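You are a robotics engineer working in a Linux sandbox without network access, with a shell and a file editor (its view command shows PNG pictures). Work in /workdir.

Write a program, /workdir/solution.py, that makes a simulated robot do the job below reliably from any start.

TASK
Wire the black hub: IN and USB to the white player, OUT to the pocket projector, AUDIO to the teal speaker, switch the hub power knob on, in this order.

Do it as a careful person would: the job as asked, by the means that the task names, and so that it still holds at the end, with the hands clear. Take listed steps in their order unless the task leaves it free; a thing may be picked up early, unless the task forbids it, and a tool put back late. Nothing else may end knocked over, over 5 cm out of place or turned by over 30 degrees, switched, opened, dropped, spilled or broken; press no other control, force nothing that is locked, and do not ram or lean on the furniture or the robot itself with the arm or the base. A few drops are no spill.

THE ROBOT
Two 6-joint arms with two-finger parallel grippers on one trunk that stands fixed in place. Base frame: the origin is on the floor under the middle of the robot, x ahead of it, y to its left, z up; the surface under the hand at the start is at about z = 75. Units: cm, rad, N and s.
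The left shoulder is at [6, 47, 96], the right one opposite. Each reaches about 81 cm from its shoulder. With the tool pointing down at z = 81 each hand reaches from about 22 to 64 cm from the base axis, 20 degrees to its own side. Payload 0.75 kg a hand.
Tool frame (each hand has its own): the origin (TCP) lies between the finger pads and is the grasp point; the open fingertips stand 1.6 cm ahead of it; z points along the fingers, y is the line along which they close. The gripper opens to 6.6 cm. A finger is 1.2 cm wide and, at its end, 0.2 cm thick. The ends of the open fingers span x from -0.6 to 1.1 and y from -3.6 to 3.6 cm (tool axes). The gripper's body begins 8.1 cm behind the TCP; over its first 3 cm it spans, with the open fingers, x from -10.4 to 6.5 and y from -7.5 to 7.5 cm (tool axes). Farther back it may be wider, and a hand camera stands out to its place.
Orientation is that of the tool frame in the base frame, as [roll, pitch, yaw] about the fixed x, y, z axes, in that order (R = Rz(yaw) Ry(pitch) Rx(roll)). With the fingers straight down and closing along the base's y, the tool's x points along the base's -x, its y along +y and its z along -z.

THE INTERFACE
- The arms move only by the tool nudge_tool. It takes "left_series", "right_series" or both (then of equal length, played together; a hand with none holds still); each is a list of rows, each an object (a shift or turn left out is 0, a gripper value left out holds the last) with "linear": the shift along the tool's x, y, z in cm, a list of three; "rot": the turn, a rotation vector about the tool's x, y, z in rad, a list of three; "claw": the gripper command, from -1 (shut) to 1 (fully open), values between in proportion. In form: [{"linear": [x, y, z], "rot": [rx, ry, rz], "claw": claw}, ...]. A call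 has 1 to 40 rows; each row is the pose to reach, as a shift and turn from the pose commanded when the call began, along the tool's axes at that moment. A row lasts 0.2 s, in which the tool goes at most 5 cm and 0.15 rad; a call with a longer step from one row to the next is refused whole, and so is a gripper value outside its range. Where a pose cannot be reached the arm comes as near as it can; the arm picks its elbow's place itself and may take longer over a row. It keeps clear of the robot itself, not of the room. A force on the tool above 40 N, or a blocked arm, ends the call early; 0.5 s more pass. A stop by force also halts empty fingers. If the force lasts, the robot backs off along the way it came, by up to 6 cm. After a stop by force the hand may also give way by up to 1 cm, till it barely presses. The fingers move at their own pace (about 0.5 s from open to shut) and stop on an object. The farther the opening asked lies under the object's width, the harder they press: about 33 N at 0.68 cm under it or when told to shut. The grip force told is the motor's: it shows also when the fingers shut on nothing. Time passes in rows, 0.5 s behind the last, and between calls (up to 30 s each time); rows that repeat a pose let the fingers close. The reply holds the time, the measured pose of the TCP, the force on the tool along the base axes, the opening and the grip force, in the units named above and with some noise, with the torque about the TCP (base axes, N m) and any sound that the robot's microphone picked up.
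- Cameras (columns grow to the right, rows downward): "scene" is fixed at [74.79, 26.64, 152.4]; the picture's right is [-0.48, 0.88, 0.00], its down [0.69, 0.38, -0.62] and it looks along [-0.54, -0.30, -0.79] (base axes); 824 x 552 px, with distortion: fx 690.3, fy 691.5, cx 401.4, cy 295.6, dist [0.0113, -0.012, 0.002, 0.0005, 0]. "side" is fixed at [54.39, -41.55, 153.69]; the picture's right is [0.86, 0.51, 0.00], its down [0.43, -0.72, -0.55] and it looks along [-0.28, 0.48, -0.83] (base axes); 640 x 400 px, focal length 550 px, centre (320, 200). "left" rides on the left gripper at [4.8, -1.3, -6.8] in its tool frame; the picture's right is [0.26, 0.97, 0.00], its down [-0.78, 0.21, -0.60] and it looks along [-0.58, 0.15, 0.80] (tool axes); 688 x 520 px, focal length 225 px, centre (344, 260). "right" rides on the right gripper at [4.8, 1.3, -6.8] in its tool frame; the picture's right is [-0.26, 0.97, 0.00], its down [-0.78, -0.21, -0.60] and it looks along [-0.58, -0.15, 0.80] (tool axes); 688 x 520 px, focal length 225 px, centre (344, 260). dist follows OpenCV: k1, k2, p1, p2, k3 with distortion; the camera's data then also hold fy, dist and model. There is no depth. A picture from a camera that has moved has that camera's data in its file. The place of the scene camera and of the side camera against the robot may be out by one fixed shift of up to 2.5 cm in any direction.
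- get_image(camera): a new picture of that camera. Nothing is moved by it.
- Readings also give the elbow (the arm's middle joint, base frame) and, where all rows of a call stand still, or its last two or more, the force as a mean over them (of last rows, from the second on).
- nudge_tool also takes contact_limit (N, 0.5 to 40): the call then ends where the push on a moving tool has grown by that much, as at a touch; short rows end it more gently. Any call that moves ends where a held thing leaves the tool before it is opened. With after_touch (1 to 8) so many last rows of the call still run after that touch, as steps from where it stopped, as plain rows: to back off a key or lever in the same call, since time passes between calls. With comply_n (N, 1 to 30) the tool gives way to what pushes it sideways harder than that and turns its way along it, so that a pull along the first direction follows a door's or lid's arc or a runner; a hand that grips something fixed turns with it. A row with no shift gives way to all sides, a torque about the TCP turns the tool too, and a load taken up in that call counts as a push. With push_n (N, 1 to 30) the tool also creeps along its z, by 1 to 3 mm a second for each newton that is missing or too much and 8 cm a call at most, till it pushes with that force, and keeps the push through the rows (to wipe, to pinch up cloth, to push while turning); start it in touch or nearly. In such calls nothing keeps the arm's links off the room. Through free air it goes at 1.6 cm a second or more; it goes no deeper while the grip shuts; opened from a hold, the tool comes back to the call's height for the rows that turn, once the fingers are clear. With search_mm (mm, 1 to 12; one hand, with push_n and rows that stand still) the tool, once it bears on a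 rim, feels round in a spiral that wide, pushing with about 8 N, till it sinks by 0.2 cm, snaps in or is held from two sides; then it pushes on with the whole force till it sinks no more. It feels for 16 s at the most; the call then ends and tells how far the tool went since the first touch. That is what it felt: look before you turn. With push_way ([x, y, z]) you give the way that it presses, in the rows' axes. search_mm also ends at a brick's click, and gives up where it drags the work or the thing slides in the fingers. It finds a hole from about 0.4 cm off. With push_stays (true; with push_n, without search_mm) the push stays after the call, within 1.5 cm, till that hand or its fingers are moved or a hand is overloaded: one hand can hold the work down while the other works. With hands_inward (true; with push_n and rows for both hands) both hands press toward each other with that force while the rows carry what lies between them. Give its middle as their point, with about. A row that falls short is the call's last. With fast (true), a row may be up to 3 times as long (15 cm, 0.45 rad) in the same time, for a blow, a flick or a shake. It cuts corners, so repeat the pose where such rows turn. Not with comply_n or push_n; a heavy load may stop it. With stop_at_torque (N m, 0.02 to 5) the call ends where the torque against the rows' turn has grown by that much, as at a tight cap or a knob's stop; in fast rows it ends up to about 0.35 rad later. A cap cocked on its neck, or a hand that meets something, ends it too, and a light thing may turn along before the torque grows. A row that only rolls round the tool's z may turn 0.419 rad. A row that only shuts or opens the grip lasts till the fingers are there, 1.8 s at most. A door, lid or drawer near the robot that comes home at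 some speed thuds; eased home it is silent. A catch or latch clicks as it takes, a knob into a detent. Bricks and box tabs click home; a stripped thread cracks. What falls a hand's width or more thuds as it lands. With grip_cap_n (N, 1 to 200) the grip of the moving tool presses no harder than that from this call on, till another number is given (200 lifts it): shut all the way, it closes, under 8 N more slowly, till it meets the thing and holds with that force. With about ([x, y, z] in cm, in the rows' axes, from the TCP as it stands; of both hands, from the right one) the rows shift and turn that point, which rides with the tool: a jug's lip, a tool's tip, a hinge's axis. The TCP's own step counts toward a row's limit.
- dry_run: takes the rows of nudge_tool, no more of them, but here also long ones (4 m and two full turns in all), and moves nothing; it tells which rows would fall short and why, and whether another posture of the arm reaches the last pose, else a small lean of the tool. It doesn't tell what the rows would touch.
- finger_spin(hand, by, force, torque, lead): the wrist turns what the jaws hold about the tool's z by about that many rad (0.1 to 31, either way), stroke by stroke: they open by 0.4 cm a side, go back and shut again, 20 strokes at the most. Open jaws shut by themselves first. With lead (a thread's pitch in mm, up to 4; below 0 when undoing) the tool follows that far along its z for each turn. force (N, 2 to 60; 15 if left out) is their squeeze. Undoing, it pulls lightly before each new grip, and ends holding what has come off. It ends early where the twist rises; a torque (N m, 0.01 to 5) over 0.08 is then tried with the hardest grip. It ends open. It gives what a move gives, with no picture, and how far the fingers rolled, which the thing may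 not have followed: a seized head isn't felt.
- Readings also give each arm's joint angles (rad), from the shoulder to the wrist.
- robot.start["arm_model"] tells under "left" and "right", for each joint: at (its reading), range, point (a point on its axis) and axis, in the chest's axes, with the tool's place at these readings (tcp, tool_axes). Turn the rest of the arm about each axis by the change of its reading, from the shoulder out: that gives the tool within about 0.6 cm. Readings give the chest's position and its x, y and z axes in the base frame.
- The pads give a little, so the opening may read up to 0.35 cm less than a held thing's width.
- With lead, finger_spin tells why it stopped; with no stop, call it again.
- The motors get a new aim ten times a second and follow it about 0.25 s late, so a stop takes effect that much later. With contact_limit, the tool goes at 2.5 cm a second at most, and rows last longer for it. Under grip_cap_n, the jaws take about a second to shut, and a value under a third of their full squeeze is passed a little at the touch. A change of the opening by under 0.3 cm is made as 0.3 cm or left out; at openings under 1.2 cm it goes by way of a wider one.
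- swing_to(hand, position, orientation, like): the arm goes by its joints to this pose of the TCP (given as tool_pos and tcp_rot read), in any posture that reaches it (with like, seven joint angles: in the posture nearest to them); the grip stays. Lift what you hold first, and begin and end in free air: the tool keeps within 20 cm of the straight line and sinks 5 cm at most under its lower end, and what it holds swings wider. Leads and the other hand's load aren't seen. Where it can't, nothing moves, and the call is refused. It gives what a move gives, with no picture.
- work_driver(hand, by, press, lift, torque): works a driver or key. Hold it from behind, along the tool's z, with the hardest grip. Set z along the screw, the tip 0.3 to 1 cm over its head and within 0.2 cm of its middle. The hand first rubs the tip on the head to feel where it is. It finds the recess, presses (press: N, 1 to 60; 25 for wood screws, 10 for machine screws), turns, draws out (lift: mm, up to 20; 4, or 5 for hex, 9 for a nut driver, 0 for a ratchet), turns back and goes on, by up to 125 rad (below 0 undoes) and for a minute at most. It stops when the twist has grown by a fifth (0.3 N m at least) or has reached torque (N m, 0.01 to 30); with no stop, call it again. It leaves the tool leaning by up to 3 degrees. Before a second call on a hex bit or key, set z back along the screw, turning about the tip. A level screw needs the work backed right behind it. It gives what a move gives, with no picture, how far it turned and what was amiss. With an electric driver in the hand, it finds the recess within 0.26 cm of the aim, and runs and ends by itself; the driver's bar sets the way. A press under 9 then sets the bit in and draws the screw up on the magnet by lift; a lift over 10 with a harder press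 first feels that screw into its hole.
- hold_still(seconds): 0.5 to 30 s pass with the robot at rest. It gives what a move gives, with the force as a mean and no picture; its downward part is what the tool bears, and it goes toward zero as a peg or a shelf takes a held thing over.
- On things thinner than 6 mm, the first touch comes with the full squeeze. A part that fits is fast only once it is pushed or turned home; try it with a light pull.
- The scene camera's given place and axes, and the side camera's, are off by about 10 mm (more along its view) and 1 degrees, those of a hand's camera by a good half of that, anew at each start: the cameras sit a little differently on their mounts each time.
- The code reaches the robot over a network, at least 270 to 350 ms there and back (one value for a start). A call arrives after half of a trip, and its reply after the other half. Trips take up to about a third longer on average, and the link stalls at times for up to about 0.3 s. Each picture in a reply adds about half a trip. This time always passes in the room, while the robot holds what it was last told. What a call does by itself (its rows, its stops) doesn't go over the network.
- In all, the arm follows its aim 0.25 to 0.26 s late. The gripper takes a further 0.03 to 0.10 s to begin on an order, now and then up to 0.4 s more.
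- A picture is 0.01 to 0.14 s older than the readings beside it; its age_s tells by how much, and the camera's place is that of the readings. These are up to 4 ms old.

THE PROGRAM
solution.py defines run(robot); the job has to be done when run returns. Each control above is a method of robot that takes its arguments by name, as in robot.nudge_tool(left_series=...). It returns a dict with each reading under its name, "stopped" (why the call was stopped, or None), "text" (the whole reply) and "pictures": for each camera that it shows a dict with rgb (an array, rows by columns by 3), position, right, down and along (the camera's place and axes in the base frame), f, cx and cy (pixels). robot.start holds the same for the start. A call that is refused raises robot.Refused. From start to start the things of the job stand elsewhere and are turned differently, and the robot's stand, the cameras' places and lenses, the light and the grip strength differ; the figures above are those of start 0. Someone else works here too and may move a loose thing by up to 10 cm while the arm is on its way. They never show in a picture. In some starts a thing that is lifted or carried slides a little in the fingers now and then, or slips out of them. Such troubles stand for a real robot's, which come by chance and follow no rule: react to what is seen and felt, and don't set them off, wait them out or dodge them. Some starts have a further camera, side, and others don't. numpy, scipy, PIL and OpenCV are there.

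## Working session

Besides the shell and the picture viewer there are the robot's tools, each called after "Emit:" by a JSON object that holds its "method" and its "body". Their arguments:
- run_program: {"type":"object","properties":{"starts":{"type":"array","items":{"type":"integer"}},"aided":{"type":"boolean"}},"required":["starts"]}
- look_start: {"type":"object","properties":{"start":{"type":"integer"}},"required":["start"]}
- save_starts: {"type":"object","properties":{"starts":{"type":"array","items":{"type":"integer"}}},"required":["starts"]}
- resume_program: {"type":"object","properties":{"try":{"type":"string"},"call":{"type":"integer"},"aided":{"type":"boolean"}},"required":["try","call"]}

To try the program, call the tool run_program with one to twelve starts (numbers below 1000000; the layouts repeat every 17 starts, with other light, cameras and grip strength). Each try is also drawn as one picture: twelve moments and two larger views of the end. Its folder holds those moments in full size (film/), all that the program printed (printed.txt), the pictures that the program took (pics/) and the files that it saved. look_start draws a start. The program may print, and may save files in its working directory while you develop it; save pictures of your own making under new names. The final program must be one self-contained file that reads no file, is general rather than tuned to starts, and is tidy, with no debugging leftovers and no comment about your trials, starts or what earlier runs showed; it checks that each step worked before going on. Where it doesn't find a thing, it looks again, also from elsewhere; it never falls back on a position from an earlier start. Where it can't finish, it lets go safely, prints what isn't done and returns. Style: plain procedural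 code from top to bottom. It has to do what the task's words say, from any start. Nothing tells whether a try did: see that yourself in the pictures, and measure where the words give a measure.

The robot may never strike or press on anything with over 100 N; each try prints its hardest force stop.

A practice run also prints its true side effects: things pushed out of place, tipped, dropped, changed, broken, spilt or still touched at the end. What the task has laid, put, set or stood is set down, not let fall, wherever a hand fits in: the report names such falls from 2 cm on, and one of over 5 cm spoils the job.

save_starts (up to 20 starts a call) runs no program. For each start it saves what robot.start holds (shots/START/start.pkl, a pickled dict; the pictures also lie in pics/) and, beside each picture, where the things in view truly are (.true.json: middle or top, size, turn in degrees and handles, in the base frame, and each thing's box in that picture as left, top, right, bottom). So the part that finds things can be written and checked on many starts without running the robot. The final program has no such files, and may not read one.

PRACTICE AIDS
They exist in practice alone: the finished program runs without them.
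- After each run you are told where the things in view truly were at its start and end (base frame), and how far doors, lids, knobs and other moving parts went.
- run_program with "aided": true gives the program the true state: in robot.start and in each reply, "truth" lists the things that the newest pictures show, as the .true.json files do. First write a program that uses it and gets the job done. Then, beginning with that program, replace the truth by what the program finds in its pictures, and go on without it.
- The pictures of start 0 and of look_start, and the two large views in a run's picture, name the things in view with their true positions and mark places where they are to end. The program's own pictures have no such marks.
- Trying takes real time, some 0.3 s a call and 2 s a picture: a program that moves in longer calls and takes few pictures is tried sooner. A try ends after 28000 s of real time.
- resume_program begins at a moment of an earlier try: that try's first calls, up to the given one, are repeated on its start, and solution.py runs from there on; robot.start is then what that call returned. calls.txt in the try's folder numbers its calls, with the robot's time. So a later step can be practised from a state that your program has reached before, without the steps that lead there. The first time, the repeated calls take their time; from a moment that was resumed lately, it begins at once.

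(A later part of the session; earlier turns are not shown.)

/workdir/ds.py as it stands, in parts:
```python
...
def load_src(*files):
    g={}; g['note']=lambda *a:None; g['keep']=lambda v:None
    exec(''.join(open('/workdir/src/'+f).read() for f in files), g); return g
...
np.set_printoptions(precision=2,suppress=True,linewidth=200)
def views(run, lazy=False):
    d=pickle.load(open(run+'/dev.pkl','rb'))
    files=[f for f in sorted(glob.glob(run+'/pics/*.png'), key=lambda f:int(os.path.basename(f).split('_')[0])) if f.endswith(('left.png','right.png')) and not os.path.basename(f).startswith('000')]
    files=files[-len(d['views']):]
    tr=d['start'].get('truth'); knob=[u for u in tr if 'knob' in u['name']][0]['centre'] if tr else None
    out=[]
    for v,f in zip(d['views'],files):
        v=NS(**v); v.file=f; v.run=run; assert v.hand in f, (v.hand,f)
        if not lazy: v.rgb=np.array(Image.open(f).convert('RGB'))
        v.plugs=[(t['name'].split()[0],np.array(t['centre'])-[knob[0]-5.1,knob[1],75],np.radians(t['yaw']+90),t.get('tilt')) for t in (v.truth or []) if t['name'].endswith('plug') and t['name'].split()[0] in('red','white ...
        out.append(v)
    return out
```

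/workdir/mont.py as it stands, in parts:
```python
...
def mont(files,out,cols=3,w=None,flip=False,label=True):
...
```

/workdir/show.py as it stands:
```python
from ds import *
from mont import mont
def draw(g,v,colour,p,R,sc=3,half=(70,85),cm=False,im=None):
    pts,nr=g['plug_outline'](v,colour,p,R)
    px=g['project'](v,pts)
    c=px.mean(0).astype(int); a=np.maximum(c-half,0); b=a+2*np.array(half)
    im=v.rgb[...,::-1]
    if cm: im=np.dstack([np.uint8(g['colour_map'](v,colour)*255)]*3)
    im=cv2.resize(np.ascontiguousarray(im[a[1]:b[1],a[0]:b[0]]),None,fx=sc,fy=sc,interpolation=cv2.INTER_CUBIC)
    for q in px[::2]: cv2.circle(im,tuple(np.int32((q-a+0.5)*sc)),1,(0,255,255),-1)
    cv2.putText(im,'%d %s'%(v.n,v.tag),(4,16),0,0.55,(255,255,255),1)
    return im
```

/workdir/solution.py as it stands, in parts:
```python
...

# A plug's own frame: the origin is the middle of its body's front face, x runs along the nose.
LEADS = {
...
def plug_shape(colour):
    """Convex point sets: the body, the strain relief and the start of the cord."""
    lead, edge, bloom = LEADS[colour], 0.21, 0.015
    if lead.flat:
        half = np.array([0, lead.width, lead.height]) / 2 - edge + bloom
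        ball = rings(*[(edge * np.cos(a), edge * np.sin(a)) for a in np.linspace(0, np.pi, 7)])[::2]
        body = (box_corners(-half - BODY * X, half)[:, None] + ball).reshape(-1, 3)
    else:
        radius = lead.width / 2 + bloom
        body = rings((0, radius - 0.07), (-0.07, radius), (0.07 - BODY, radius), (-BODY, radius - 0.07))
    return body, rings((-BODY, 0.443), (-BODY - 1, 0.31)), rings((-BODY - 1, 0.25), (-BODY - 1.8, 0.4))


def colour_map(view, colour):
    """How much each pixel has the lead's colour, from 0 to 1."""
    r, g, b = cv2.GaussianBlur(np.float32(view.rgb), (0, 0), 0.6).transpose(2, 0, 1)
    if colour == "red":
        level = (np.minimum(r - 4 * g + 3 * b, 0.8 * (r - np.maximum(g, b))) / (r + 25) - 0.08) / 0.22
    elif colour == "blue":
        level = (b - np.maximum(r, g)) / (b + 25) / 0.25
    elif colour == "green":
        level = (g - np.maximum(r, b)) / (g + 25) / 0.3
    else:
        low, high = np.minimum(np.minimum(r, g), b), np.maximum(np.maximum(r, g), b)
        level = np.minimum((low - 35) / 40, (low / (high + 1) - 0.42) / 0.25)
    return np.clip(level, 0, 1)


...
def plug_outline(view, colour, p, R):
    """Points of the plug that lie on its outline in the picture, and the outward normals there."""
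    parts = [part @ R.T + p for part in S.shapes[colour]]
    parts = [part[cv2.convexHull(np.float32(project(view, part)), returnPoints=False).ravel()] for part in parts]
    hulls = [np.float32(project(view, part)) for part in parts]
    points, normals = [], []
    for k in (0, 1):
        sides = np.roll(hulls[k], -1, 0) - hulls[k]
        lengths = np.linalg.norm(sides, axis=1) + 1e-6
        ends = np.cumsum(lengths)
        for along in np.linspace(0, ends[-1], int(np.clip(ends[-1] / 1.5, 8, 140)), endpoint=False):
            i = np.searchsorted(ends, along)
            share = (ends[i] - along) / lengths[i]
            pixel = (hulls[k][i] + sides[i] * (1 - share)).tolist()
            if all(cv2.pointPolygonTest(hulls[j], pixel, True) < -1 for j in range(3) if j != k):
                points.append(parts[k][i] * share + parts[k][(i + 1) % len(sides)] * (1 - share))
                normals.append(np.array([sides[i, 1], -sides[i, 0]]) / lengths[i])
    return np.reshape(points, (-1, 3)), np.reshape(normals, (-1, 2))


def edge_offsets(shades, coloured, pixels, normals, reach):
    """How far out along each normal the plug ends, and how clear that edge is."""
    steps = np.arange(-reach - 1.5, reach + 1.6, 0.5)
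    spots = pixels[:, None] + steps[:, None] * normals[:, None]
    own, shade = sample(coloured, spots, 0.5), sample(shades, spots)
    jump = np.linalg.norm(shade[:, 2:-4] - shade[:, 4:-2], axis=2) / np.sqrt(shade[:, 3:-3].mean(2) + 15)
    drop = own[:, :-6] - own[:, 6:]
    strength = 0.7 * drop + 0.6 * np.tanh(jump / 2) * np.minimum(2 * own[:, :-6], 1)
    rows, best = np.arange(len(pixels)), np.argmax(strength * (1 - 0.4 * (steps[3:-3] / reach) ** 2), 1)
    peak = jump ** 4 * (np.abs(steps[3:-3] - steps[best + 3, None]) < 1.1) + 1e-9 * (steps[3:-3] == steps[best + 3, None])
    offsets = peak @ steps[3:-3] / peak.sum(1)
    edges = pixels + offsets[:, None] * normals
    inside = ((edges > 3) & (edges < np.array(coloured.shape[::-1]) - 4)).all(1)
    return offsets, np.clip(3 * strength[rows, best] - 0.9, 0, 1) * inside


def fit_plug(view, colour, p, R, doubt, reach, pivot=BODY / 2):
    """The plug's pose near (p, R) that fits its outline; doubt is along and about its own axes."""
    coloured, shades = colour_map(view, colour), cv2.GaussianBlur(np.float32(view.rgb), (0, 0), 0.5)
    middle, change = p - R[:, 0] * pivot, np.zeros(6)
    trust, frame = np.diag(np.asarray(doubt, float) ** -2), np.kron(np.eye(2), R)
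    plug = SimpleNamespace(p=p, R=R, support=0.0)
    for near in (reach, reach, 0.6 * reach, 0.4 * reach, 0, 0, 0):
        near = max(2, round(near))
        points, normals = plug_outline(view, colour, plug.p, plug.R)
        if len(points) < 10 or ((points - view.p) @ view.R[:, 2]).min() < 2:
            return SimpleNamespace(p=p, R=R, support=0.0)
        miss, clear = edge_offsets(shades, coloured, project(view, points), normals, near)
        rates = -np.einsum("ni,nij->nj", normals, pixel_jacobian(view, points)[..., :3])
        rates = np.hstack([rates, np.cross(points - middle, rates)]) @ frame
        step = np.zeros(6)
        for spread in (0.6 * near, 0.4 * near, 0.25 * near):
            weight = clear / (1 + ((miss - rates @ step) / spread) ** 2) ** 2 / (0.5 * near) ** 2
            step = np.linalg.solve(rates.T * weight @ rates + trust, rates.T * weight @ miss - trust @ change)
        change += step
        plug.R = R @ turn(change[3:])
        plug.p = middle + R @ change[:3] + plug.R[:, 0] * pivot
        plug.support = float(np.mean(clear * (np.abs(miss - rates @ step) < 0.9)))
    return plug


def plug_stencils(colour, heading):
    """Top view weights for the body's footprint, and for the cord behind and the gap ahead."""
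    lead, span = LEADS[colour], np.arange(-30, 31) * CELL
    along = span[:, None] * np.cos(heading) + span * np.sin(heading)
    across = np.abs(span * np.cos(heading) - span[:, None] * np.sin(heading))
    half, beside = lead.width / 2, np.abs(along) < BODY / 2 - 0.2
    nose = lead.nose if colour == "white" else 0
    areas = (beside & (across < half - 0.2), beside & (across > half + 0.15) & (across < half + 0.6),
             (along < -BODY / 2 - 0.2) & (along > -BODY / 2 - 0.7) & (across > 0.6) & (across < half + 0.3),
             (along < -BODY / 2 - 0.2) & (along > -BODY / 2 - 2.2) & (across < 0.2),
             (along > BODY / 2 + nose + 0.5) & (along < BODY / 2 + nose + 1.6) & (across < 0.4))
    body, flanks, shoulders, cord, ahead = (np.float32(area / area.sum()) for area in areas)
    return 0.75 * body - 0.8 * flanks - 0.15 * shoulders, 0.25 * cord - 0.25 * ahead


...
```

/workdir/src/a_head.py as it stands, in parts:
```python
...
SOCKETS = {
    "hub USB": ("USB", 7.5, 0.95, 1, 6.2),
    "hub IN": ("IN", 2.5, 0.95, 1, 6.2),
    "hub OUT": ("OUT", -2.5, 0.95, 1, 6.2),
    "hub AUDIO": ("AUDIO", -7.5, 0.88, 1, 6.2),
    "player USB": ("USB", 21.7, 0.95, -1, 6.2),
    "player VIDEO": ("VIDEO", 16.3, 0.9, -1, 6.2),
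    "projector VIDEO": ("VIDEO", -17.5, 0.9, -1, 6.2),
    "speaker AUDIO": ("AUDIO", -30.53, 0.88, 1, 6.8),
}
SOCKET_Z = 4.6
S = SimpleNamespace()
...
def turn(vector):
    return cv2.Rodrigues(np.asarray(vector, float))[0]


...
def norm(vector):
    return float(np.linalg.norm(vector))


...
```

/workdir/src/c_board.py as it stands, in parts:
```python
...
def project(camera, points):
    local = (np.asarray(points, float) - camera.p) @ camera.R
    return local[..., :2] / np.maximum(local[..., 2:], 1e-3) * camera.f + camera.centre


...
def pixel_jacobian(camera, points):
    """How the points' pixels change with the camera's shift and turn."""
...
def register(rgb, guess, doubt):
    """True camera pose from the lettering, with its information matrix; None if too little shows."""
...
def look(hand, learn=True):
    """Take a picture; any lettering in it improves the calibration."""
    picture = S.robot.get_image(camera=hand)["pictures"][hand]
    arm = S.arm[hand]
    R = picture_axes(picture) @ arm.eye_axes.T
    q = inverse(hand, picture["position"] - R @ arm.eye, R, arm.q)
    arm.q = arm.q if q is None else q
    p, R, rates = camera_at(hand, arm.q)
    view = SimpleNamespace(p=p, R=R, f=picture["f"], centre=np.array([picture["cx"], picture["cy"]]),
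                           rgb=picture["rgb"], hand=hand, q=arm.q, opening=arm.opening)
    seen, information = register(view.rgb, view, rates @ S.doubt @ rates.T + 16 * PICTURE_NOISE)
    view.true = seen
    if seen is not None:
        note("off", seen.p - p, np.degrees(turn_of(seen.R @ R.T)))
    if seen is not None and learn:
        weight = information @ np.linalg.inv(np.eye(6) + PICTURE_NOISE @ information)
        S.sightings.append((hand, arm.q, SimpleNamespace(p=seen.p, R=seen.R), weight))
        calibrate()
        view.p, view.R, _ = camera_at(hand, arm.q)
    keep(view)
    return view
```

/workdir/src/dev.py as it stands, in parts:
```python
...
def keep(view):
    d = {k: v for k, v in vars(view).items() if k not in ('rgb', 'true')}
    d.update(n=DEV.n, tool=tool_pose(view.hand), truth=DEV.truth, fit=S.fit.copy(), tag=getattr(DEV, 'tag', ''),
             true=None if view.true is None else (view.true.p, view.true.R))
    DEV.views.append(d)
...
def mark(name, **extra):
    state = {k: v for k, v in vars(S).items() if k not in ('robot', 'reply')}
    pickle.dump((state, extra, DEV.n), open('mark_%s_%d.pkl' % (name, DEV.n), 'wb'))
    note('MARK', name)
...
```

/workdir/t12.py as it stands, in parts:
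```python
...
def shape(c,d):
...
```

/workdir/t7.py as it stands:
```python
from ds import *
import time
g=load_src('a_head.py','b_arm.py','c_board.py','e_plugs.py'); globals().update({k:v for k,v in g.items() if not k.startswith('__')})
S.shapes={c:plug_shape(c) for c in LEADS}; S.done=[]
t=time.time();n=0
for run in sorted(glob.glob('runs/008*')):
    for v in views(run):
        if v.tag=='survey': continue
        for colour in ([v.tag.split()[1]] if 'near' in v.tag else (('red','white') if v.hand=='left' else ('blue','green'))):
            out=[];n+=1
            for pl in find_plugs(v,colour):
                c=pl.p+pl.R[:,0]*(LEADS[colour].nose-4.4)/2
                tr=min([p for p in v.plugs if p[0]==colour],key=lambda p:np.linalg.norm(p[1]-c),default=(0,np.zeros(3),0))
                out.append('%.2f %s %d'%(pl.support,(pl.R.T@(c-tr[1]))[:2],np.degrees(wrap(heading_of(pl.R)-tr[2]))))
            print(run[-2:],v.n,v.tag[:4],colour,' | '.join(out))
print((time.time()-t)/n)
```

View /workdir/v/a.png

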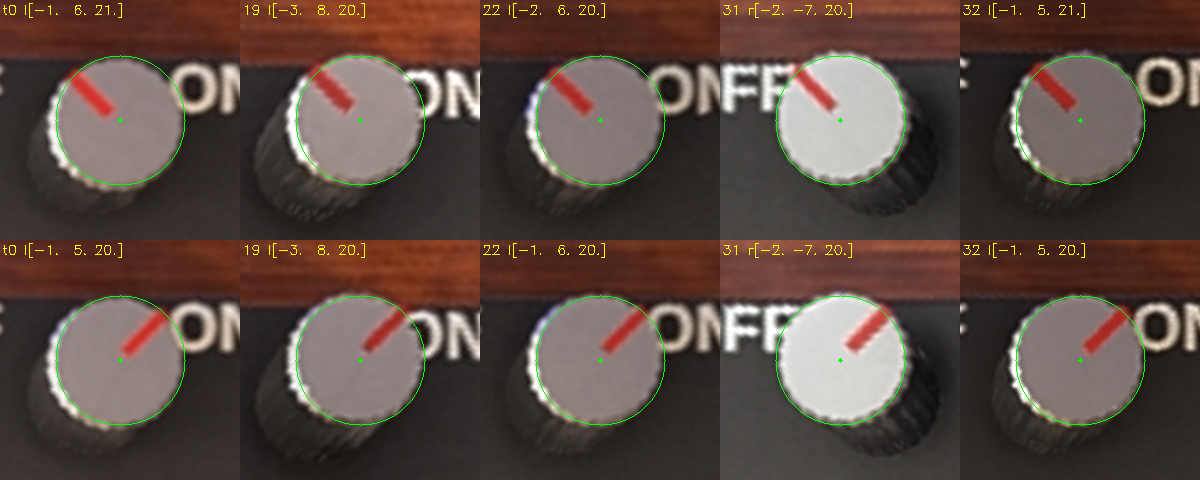

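```bash
cd /workdir && cp -r src v/src_011 && cat > src/e_plugs.py <<'EOF'


# ---------------------------------------------------------------- finding plugs

# A plug's own frame: the origin is the middle of its body's front face, x runs along the nose.
LEADS = {
    "red": SimpleNamespace(width=2.0, height=1.2, nose=0.9, flat=True, sockets=("hub IN", "player VIDEO")),
    "white": SimpleNamespace(width=1.7, height=1.1, nose=0.9, flat=True, sockets=("hub USB", "player USB")),
    "blue": SimpleNamespace(width=2.0, height=1.2, nose=0.9, flat=True, sockets=("hub OUT", "projector VIDEO")),
    "green": SimpleNamespace(width=1.2, height=1.2, nose=1.4, flat=False, sockets=("hub AUDIO", "speaker AUDIO")),
}
BODY = 3.4
# The mounting board, the row of devices and the knob, as lowest and highest corners.
FIXTURES = np.array([[(-1.1, -35.6, 0), (9, 25.6, 1.6)], [(0, -25, 0), (7.5, 24.6, 6.2)],
                     [(0, -34.6, 0), (7.5, -25, 6.8)], [(3.9, -1.2, 0), (6.4, 1.2, 7.8)]])
CELL = 0.15
GRID = np.stack(np.meshgrid(np.arange(-32, 6, CELL), np.arange(-46, 52, CELL), [0], indexing="ij"), -1)[:, :, 0]
# How far a fit may shift a plug along its own axes (cm) and turn it about them (rad).
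LYING = (0.5, 0.5, 0.03, 0.015, 0.015, 0.2)
ANYHOW = (0.7, 0.7, 0.7, 0.4, 0.4, 0.3)


def socket_at(name):
    return np.array([0, SOCKETS[name][1], SOCKET_Z])


def seated_box(name):
    return socket_at(name) - (4.4, 1.0, 0.6), socket_at(name) + (0, 1.0, 0.6)


def heading_of(R):
    return float(np.arctan2(R[1, 0], R[0, 0]))


def middle_of(plug):
    return plug.p - plug.R[:, 0] * BODY / 2


def clearest(plugs):
    return max(plugs, key=lambda plug: plug.support)


def box_corners(low, high):
    return np.array([(x, y, z) for x in (low[0], high[0]) for y in (low[1], high[1]) for z in (low[2], high[2])])


def rings(*sections):
    angles = np.linspace(0, 2 * np.pi, 32, endpoint=False)
    return np.array([(x, radius * np.cos(a), radius * np.sin(a)) for x, radius in sections for a in angles])


def plug_shape(colour):
    """Convex point sets: the body, the strain relief and the start of the cord."""
    lead, edge, bloom = LEADS[colour], 0.21, 0.01
    if lead.flat:
        half = np.array([0, lead.width, lead.height]) / 2 - edge + bloom
        ball = rings(*[(edge * np.cos(a), edge * np.sin(a)) for a in np.linspace(0, np.pi, 7)])[::2]
        body = (box_corners(-half - BODY * X, half)[:, None] + ball).reshape(-1, 3)
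    else:
        radius = lead.width / 2 + bloom
        body = rings((0, radius - 0.07), (-0.07, radius), (0.07 - BODY, radius), (-BODY, radius - 0.07))
    return body, rings((-BODY, 0.443), (-BODY - 1, 0.31)), rings((-BODY - 1, 0.25), (-BODY - 1.8, 0.4))


def colour_map(view, colour):
    """How much each pixel has the lead's colour, from 0 to 1."""
    r, g, b = view.shades.transpose(2, 0, 1)
    if colour == "red":
        level = (np.minimum(r - 4 * g + 3 * b, 0.8 * (r - np.maximum(g, b))) / (r + 25) - 0.08) / 0.22
    elif colour == "blue":
        level = (b - np.maximum(r, g)) / (b + 25) / 0.25
    elif colour == "green":
        level = (g - np.maximum(r, b)) / (g + 25) / 0.3
    else:
        low, high = np.minimum(np.minimum(r, g), b), np.maximum(np.maximum(r, g), b)
        level = np.minimum((low - 35) / 40, (low / (high + 1) - 0.42) / 0.25)
    return np.clip(level, 0, 1)


def loose_map(view, colour):
    """The colour map without the table's sheen, the devices and the plugs that are in."""
    level = colour_map(view, colour)
    if colour == "white":
        low, size = view.shades.min(2), int(3.2 * view.f / max(view.p[2] - 1, 5))
        sheen = cv2.morphologyEx(low, cv2.MORPH_OPEN, np.ones((size, size), np.uint8))
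        level = np.clip(np.minimum((low - np.maximum(sheen + 12, 45)) / np.clip(140 - 0.6 * sheen, 25, 60),
                                   (low / (view.shades.max(2) + 1) - 0.58) / 0.2), 0, 1)
    for box in list(FIXTURES[1:]) + [seated_box(name) for name in S.done]:
        corners = box_corners(*box)
        corners = np.linspace(corners, corners[np.arange(8) ^ 2], 12).reshape(-1, 3)
        corners = corners[(corners - view.p) @ view.R[:, 2] > 1]
        if len(corners) > 2:
            cv2.fillConvexPoly(level, cv2.convexHull(np.int32(project(view, corners))), 0)
    return level


def sample(image, pixels, outside=0.0):
    pixels = np.float32(pixels)
    return cv2.remap(image, pixels[..., 0], pixels[..., 1], cv2.INTER_LINEAR, borderValue=outside)


def clutter(views, points):
    """The share of these points at which all the pictures show some lead."""
    for view in views:
        if view.leads is None:
            view.leads = np.max([loose_map(view, colour) for colour in LEADS], 0)
    return float(np.min([sample(view.leads, project(view, points[None])) for view in views], 0).mean())


def plug_outline(view, colour, p, R):
    """Points of the plug that lie on its outline in the picture, and the outward normals there."""
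    parts = [part @ R.T + p for part in S.shapes[colour]]
    parts = [part[cv2.convexHull(np.float32(project(view, part)), returnPoints=False).ravel()] for part in parts]
    hulls = [project(view, part) for part in parts]
    sides = [np.roll(hull, -1, 0) - hull for hull in hulls]
    lengths = [np.linalg.norm(side, axis=1) + 1e-9 for side in sides]
    normals = [side[:, ::-1] * (1, -1) / length[:, None] for side, length in zip(sides, lengths)]
    outline = []
    for k in (0, 1):
        ends = np.cumsum(lengths[k])
        along = np.linspace(0, ends[-1], int(np.clip(ends[-1] / 1.5, 8, 140)), endpoint=False)
        i = np.searchsorted(ends, along)
        share = ((ends[i] - along) / lengths[k][i])[:, None]
        points = parts[k][i] * share + np.roll(parts[k], -1, 0)[i] * (1 - share)
        pixels = project(view, points)[:, None]
        outside = np.min([((pixels - hulls[j]) * normals[j]).sum(2).max(1) for j in (1 - k, 2)], 0)
        outline.append(np.hstack([points, normals[k][i]])[outside > 1])
    return np.hsplit(np.vstack(outline), [3])


def edge_offsets(view, coloured, pixels, normals, reach):
    """How far out along each normal the plug ends, and how clear that edge is."""
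    steps = np.arange(-reach - 1.5, reach + 1.6, 0.5)
    spots, steps = pixels[:, None] + steps[:, None] * normals[:, None], steps[3:-3]
    own, shade = sample(coloured, spots, 0.5), sample(view.shades, spots)
    jump = np.linalg.norm(shade[:, 2:-4] - shade[:, 4:-2], axis=2) / np.sqrt(shade[:, 3:-3].mean(2) + 15)
    strength = 0.7 * (own[:, :-6] - own[:, 6:]) + 0.6 * np.tanh(jump / 2) * np.minimum(2 * own[:, :-6], 1)
    best = np.argmax(strength * (1 - 0.4 * (steps / reach) ** 2), 1)
    peak = (jump ** 4 + 1e-6) * (np.abs(steps - steps[best, None]) < 1.1)
    offsets = peak @ steps / peak.sum(1)
    edges = pixels + offsets[:, None] * normals
    inside = ((edges > 3) & (edges < np.array(coloured.shape[::-1]) - 4)).all(1)
    return offsets, np.clip(3 * strength[np.arange(len(best)), best] - 0.9, 0, 1) * inside


def fit_plug(views, colour, p, R, doubt, reach, pivot=BODY / 2):
    """The plug's pose near (p, R) that fits its outline in the pictures, and the share that fits."""
    for view in views:
        if colour not in view.maps:
            view.maps[colour] = colour_map(view, colour)
    middle, change = p - R[:, 0] * pivot, np.zeros(6)
    trust, frame = np.diag(np.asarray(doubt, float) ** -2), np.kron(np.eye(2), R)
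    plug = SimpleNamespace(p=p, R=R, support=0.0)
    for near in (reach, reach, reach, 0.7 * reach, 0.5 * reach, 0.3 * reach, 0, 0, 0):
        near, rows = max(2, round(near)), []
        for view in views:
            if (middle_of(plug) - view.p) @ view.R[:, 2] < 4.5:
                return SimpleNamespace(p=p, R=R, support=0.0)
            points, normals = plug_outline(view, colour, plug.p, plug.R)
            rates = -np.einsum("ni,nij->nj", normals, pixel_jacobian(view, points)[..., :3])
            rows.append(np.column_stack([*edge_offsets(view, view.maps[colour], project(view, points), normals, near),
                                         rates, np.cross(points - middle - R @ change[:3], rates)]))
        rows = np.vstack(rows)
        miss, clear, rates, step = rows[:, 0], rows[:, 1], rows[:, 2:] @ frame, np.zeros(6)
        for spread in (0.6 * near, 0.4 * near, 0.25 * near):
            weight = clear / (1 + ((miss - rates @ step) / spread) ** 2) ** 2 / (0.5 * near) ** 2
            step = np.linalg.solve(rates.T * weight @ rates + trust, rates.T * weight @ miss - trust @ change)
        change += step
        plug.R = R @ turn(change[3:])
        plug.p = middle + R @ change[:3] + plug.R[:, 0] * pivot
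        plug.support = float(np.mean(clear * (np.abs(miss - rates @ step) < 0.9)))
    return plug


def plug_stencils(colour, heading):
    """Top view weights for the body's footprint, and for the cord behind and the gap ahead."""
    lead, span = LEADS[colour], np.arange(-30, 31) * CELL
    along = span[:, None] * np.cos(heading) + span * np.sin(heading)
    across = np.abs(span * np.cos(heading) - span[:, None] * np.sin(heading))
    half, beside = lead.width / 2, np.abs(along) < BODY / 2 - 0.2
    nose = lead.nose if colour == "white" else 0
    areas = (beside & (across < half - 0.2), beside & (across > half + 0.15) & (across < half + 0.6),
             (along < -BODY / 2 - 0.2) & (along > -BODY / 2 - 0.7) & (across > 0.6) & (across < half + 0.3),
             (along < -BODY / 2 - 0.2) & (along > -BODY / 2 - 2.2) & (across < 0.2),
             (along > BODY / 2 + nose + 0.5) & (along < BODY / 2 + nose + 1.6) & (across < 0.4))
    body, flanks, shoulders, cord, ahead = (np.float32(area / area.sum()) for area in areas)
    return 0.75 * body - 0.8 * flanks - 0.15 * shoulders, 0.25 * cord - 0.25 * ahead


def plug_near(views, colour, middle, heading):
    """The plug that the first picture shows about here: flat on the table, else propped up or on its side."""
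    lead, reach = LEADS[colour], np.clip(0.4 * views[0].f / norm(middle - views[0].p), 4, 7)
    frames = [turn((heading + flip) * Z) for flip in (0, np.pi)]
    lying = clearest(fit_plug(views, colour, middle + R[:, 0] * ahead, R, LYING, reach)
                     for R in frames for ahead in (BODY / 2, BODY / 2 - 0.55))
    lying.on_table = True
    if lying.support > 0.8 or len(views) == 1:
        return lying
    ray = middle - views[0].p
    middles = middle + np.arange(0, 5, 0.2)[:, None] * ray / ray[2]
    footprint = np.array([(x, y * lead.width, 0) for x in np.linspace(-1.6, 1.6, 9) for y in (-0.45, -0.2, 0.2, 0.45)])
    cover = sample(views[1].maps[colour], project(views[1], middles[:, None] + footprint @ frames[0].T)).mean(1)
    middle = middles[cover > cover.max() - 0.04].mean(0)
    frames = [R @ turn(pitch * Y) @ turn(roll * X) for R in frames for pitch in (0, 0.45, -0.45)
              for roll in ((0, 1, -1) if lead.flat else (0,))]
    propped = clearest(fit_plug(views, colour, middle + R[:, 0] * BODY / 2, R, ANYHOW, reach + 2) for R in frames)
    propped.on_table = False
    return propped if propped.support > lying.support + 0.1 and middle_of(propped)[2] > 0.4 else lying


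def find_plugs(views, colour):
    """Loose plugs of this colour in the pictures, the clearest first."""
    lead, coloured = LEADS[colour], loose_map(views[0], colour)
    inset = 0.2 if lead.flat else 0.4
    low, middle, high = (sample(coloured, project(views[0], GRID + z * Z)) for z in (inset, 0.5, lead.height - inset))
    headings = np.radians(np.arange(0, 360, 10))
    scores = np.array([cv2.filter2D(np.minimum(low, high), -1, body) + cv2.filter2D(middle, -1, ends)
                       for body, ends in (plug_stencils(colour, heading) for heading in headings)])
    best, plugs = scores.max(0), []
    for _ in range(4):
        i, j = np.unravel_index(best.argmax(), best.shape)
        if best[i, j] < 0.33:
            break
        plugs.append(plug_near(views, colour, GRID[i, j] + lead.height / 2 * Z, headings[scores[:, i, j].argmax()]))
        cv2.circle(best, (int(j), int(i)), int(1.6 / CELL), 0, -1)
    plugs.sort(key=lambda plug: -plug.support)
    return [plug for k, plug in enumerate(plugs) if all(apart(plug, better) for better in plugs[:k])]


def apart(plug, other):
    offset = other.R.T @ (middle_of(plug) - other.p)
    return np.hypot(offset[1], offset[2]) > 0.9 or not -BODY - 2.5 < offset[0] < 1.5
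EOF
python3 - <<'EOF'
s=open('/workdir/src/c_board.py').read()
s=s.replace('''                           rgb=picture["rgb"], hand=hand, q=arm.q, opening=arm.opening)
    seen, information = register(view.rgb, view,''','''                           shades=cv2.GaussianBlur(np.float32(picture["rgb"]), (0, 0), 0.55), maps={}, leads=None,
                           hand=hand, q=arm.q, opening=arm.opening)
    seen, information = register(picture["rgb"], view,''')
open('/workdir/src/c_board.py','w').write(s)
s=open('/workdir/src/dev.py').read()
s=s.replace("if k not in ('rgb', 'true')","if k not in ('shades', 'maps', 'leads', 'true')").replace("if k not in ('robot', 'reply')","if k not in ('robot', 'reply', 'overview')")
open('/workdir/src/dev.py','w').write(s)
s=open('/workdir/ds.py').read()
s=s.replace("        if not lazy: v.rgb=np.array(Image.open(f).convert('RGB'))","        if not lazy: load(v)")
s=s.replace("def views(","def load(v):\n    v.rgb=np.array(Image.open(v.file).convert('RGB')); v.shades=cv2.GaussianBlur(np.float32(v.rgb),(0,0),0.55); v.maps={}; v.leads=None; return v\ndef views(")
s=s.replace("knob[0]-5.1","knob[0]-5.2")
open('/workdir/ds.py','w').write(s)
EOF
cat > t14.py <<'EOF'
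from show import *
import time
g=load_src('a_head.py','b_arm.py','c_board.py','e_plugs.py'); globals().update({k:v for k,v in g.items() if not k.startswith('__')})
S.shapes={c:plug_shape(c) for c in LEADS}; S.done=[]
ims=[]
for run,c,ns in [('26','white',(182,180)),('26','white',(189,180)),('26','white',(189,182)),('20','white',(191,193)),('20','white',(191,)),('20','white',(137,135)),('26','red',(90,88)),('26','white',(163,161))]:
    vs={v.n:v for v in views('runs/011_start'+run,True)}
    vv=[load(vs[n]) for n in ns]; t=time.time()
    S.done=['hub IN','player VIDEO'] if c=='white' else []
    pls=find_plugs(vv,c)
    print(run,ns,'%.1fs'%(time.time()-t))
    for pl in pls:
        cen=pl.p+pl.R[:,0]*(LEADS[c].nose-4.4)/2
        tr=min([p for p in vv[0].plugs if p[0]==c],key=lambda p:np.linalg.norm(p[1]-cen))
        print('   %.2f'%pl.support,pl.on_table,'err',cen-tr[1],'rpy',np.degrees(Rotation.from_matrix(pl.R).as_euler('xyz')).round(),'true',round(np.degrees(tr[2])),tr[3],tr[1])
    if pls: ims.append(draw(g,vv[0],c,pls[0].p,pls[0].R,3,(50,50)))
mont(ims,'v/a.png',4)
EOF
python3 t14.py
```

```text
26 (182, 180) 2.0s
   0.99 False err [-0.    0.01  0.05] rpy [ 49.  29. 151.] true 122 61 [-9.9 15.8  1.7]
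   0.31 False err [ 4.06 -6.07  2.87] rpy [  62.   -8. -101.] true 122 61 [-9.9 15.8  1.7]
   0.24 True err [ -0.81 -13.11  -1.15] rpy [   0.   -0. -108.] true 122 61 [-9.9 15.8  1.7]
26 (189, 180) 2.1s
   0.99 False err [ 0.02 -0.01  0.1 ] rpy [ 49.  29. 151.] true 122 61 [-9.9 15.8  1.7]
   0.15 True err [ 3.86 -7.88 -1.15] rpy [ -0.   0. -77.] true 122 61 [-9.9 15.8  1.7]
26 (189, 182) 2.5s
   0.99 False err [-0.   -0.01  0.06] rpy [ 50.  28. 151.] true 122 61 [-9.9 15.8  1.7]
   0.08 True err [ 4.08 -7.95 -1.15] rpy [ 0.  0. 88.] true 122 61 [-9.9 15.8  1.7]
20 (191, 193) 2.3s
   0.72 True err [0.02 0.01 0.09] rpy [   0.   -0. -100.] true 80 90 [-20.   16.4   0.5]
   0.24 False err [-0.43 -6.69  2.51] rpy [-54. -49.  65.] true 80 90 [-20.   16.4   0.5]
20 (191,) 0.7s
   0.72 True err [-0.01 -0.05  0.05] rpy [-0. -0. 80.] true 80 90 [-20.   16.4   0.5]
   0.18 True err [-1.39 -5.17  0.05] rpy [-0. -0. 91.] true 80 90 [-20.   16.4   0.5]
20 (137, 135) 2.2s
   0.74 True err [0.01 0.05 0.06] rpy [-0. -0. 73.] true 73 90 [-14.8  12.6   0.5]
   0.55 False err [0.18 0.44 0.69] rpy [-69. -37. -95.] true 75 90 [-18.8  13.8   0.5]
   0.16 True err [2.99 4.18 0.05] rpy [ 0.  0. 80.] true 75 90 [-18.8  13.8   0.5]
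26 (90, 88) 1.8s
   0.98 False err [-0.03 -0.    0.  ] rpy [-24.   1.   5.] true 5 89 [-5.5  4.3  1.1]
   0.93 True err [ 0.04  0.05 -0.02] rpy [-0.  1. 83.] true 83 90 [-9.2 12.7  0.6]
26 (163, 161) 2.2s
   0.71 False err [0.05 0.04 0.04] rpy [57.  1. 80.] true 80 90 [-3.8 15.   0.5]
   0.36 False err [-0.33 -3.5   1.01] rpy [ 77.   1. -97.] true 80 90 [-3.8 15.   0.5]
   0.21 True err [ 0.17 -0.31  0.05] rpy [ -0.  -0. -83.] true 84 90 [-1.8 16.1  0.5]
```

```bash
cd /workdir && python3 - <<'EOF'
s=open('/workdir/src/e_plugs.py').read()
s=s.replace('''def plug_stencils(''','''def fit_with_cord(views, colour, middle, R, doubt, reach):
    """A fit whose support also counts the cord, which tells the plug's rear from its nose."""
    plug, cord = fit_plug(views, colour, middle + R[:, 0] * BODY / 2, R, doubt, reach), []
    for view in views:
        line = project(view, plug.p - np.outer(BODY + np.linspace(1.4, 2.6, 6), plug.R[:, 0]))
        way, radius = line[-1] - line[0], 0.22 * view.f / norm(plug.p - view.p)
        normals = np.repeat([(1, -1), (-1, 1)], 6, 0) * way[::-1] / (norm(way) + 1e-6)
        pixels = np.tile(line, (2, 1)) + radius * normals
        cord.append(edge_offsets(view, view.maps[colour], pixels, normals, min(round(radius) + 1, 8))[1])
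    plug.support *= 0.65 + 0.35 * np.mean(cord)
    plug.on_table = doubt is LYING
    return plug


def plug_stencils(''')
s=s.replace('''    lying = clearest(fit_plug(views, colour, middle + R[:, 0] * ahead, R, LYING, reach)
                     for R in frames for ahead in (BODY / 2, BODY / 2 - 0.55))
    lying.on_table = True
''','''    lying = clearest(fit_with_cord(views, colour, middle - R[:, 0] * back, R, LYING, reach)
                     for R in frames for back in (0, 0.55))
''')
s=s.replace('''    propped = clearest(fit_plug(views, colour, middle + R[:, 0] * BODY / 2, R, ANYHOW, reach + 2) for R in frames)
    propped.on_table = False
''','''    propped = clearest(fit_with_cord(views, colour, middle, R, ANYHOW, reach + 2) for R in frames)
''')
open('/workdir/src/e_plugs.py','w').write(s)
EOF
python3 t14.py | grep -v -E "^   0\.[0-2]"; sed -i 's/find_plugs(v,colour)/find_plugs([v],colour)/' t7.py;  python3 t7.py | grep -E "near (white|red)|over white" | cut -c1-110
```

```text
26 (182, 180) 2.2s
   0.99 False err [-0.    0.01  0.05] rpy [ 49.  29. 151.] true 122 61 [-9.9 15.8  1.7]
26 (189, 180) 2.1s
   0.99 False err [ 0.02 -0.01  0.1 ] rpy [ 49.  29. 151.] true 122 61 [-9.9 15.8  1.7]
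26 (189, 182) 2.3s
   0.99 False err [-0.   -0.01  0.06] rpy [ 50.  28. 151.] true 122 61 [-9.9 15.8  1.7]
20 (191, 193) 2.1s
   0.69 True err [0.08 0.38 0.07] rpy [-0. -0. 81.] true 80 90 [-20.   16.4   0.5]
20 (191,) 0.7s
   0.63 True err [-0.01 -0.05  0.05] rpy [-0. -0. 80.] true 80 90 [-20.   16.4   0.5]
20 (137, 135) 2.0s
   0.74 True err [0.01 0.05 0.06] rpy [-0. -0. 73.] true 73 90 [-14.8  12.6   0.5]
   0.39 False err [0.18 0.44 0.69] rpy [-69. -37. -95.] true 75 90 [-18.8  13.8   0.5]
26 (90, 88) 1.7s
   0.98 False err [-0.03 -0.    0.  ] rpy [-24.   1.   5.] true 5 89 [-5.5  4.3  1.1]
   0.93 True err [ 0.04  0.05 -0.02] rpy [-0.  1. 83.] true 83 90 [-9.2 12.7  0.6]
26 (163, 161) 2.0s
   0.71 False err [0.05 0.04 0.04] rpy [57.  1. 80.] true 80 90 [-3.8 15.   0.5]
19 17 over white 0.92 [ 0.04 -0.03] 0 | 0.92 [0.04 0.02] 0
19 19 over white 0.45 [-7.18 -2.03] -20 | 0.45 [-0.64 -0.03] -2 | 0.14 [-19.87   1.73] 1
19 21 near red 0.98 [-0.02 -0.01] 0 | 0.98 [-0.03  0.04] 0
19 23 near red 0.99 [-0.02  0.03] 0 | 0.82 [ 0.   -0.03] 0
19 25 near white 0.91 [ 0.01 -0.04] 0 | 0.91 [0.01 0.02] 0
19 27 near white 0.96 [-0.   -0.05] 0 | 0.78 [0.01 0.01] 0
20 17 over white 0.81 [0.01 0.07] 0
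20 19 over white 0.99 [-0.05  0.04] 0 | 0.91 [-0.07 -0.  ] 0
20 21 near red 1.00 [0.04 0.06] 0 | 0.99 [-0.04  0.01] 0
20 23 near red 0.99 [0.01 0.06] 0 | 0.95 [-0.07  0.01] 0
20 25 near white 0.88 [-0.09  0.03] 0 | 0.82 [-0.1   0.07] 0
20 27 near white 0.86 [-0.06  0.08] 0 | 0.83 [-0.1   0.03] 0
22 17 over white 0.90 [0.03 0.05] 0 | 0.89 [0.06 0.02] 0
22 19 over white 0.98 [0.01 0.  ] 0 | 0.93 [0.04 0.02] 0
22 21 near red 1.00 [-0.03  0.04] 0 | 0.97 [-0.01  0.07] 0
22 23 near red 0.99 [-0.01  0.06] 0 | 0.99 [-0.06  0.03] 0
22 25 near white 0.91 [-0.02  0.03] 0 | 0.86 [-0.04  0.04] 0
22 27 near white 0.89 [-0.06  0.02] 0 | 0.84 [-0.06  0.  ] 0
26 17 over white 0.93 [ 0.04 -0.05] 0 | 0.93 [ 0.09 -0.07] 0
26 19 over white 0.32 [ 0.07 -0.11] 0
26 21 near red 0.99 [-0.01 -0.09] 0 | 0.93 [-0.05 -0.04] 0
26 23 near red 0.98 [-0.02 -0.06] 0 | 0.56 [-0.04 -0.04] 0
26 25 near white 0.95 [ 0.01 -0.06] 0 | 0.94 [ 0.02 -0.06] 0
26 27 near white 0.95 [-0.   -0.07] 0 | 0.86 [-0.01 -0.06] 0
31 17 over white 0.86 [ 0.09 -0.02] 0 | 0.83 [ 0.04 -0.  ] 0
31 19 over white 0.40 [-12.11   2.29] 105 | 0.33 [19.05 -4.93] -163 | 0.25 [20.35 -0.39] -177 | 0.22 [ 9.88 -0
31 21 near red 0.35 [-0.03  0.01] 179 | 0.17 [-0.7  -0.71] 89
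31 23 near red 0.45 [-0.05  0.03] 179 | 0.22 [-0.77  0.73] -89
31 25 near white 0.91 [-0.01 -0.03] 0 | 0.89 [-0.01 -0.05] 0
31 27 near white 0.91 [ 0.   -0.03] 0 | 0.65 [ 0.01 -0.04] 0
32 17 over white 0.86 [ 0.11 -0.01] 0 | 0.84 [ 0.07 -0.09] 0
32 19 over white 0.89 [ 0.25 -0.02] 0
32 21 near red 1.00 [0.07 0.04] 0 | 0.97 [0.02 0.08] 0
32 23 near red 0.98 [0.02 0.02] 0 | 0.94 [-0.03  0.06] 0
32 25 near white 0.99 [0.1  0.04] 0 | 0.92 [ 0.06 -0.  ] 0
32 27 near white 0.92 [0.09 0.07] 0 | 0.87 [0.06 0.02] 0
```

```bash
cd /workdir && cat > t10.py <<'EOF'
from show import *
g=load_src('a_head.py','b_arm.py','c_board.py','d_survey.py','e_plugs.py')
vs={v.n:v for v in views('runs/008_start31',True)}
ims=[]
for n in (17,21,23):
    v=load(vs[n]); ims.append(v.rgb[40:360,150:550,::-1].copy())
for n in (17,21,23):
    ims.append(np.dstack([np.uint8(g['colour_map'](vs[n],'red')*255)]*3)[40:360,150:550].copy())
mont(ims,'v/a.png',3)
EOF
python3 t10.py; python3 t7.py | grep -E "over red"
```

```text
19 17 over red 1.00 [-0.01 -0.02] 0 | 0.97 [-0.05  0.02] 0
19 19 over red 0.31 [19.63 -2.29] -171 | 0.22 [ 3.07 -0.88] 178 | 0.21 [-11.8    1.48] 1 | 0.19 [3.58 0.91] 179
20 17 over red 0.99 [-0.05 -0.04] 0 | 0.96 [-0.01  0.03] 0
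20 19 over red 0.93 [0.03 0.02] 0 | 0.76 [-0.64 -0.03] 2
22 17 over red 0.88 [-0.19  0.01] 0 | 0.88 [-0.14  0.03] -1
22 19 over red 0.88 [-0.01  0.04] -1 | 0.88 [-0.18 -0.  ] -1 | 0.34 [12.12 -6.94] -156
26 17 over red 0.88 [-0.11 -0.02] 0 | 0.82 [-0.12  0.05] 0
26 19 over red 0.31 [0.11 0.02] 2
31 17 over red 0.81 [-0.26  0.06] 0 | 0.67 [-0.23 -0.03] 0
31 19 over red 0.86 [ 0.01 -0.05] 0
32 17 over red 0.92 [-0.11  0.02] 0 | 0.86 [-0.14 -0.  ] 0
32 19 over red 0.88 [ 0.06 -0.01] 0 | 0.27 [-14.91   4.65] 21
```

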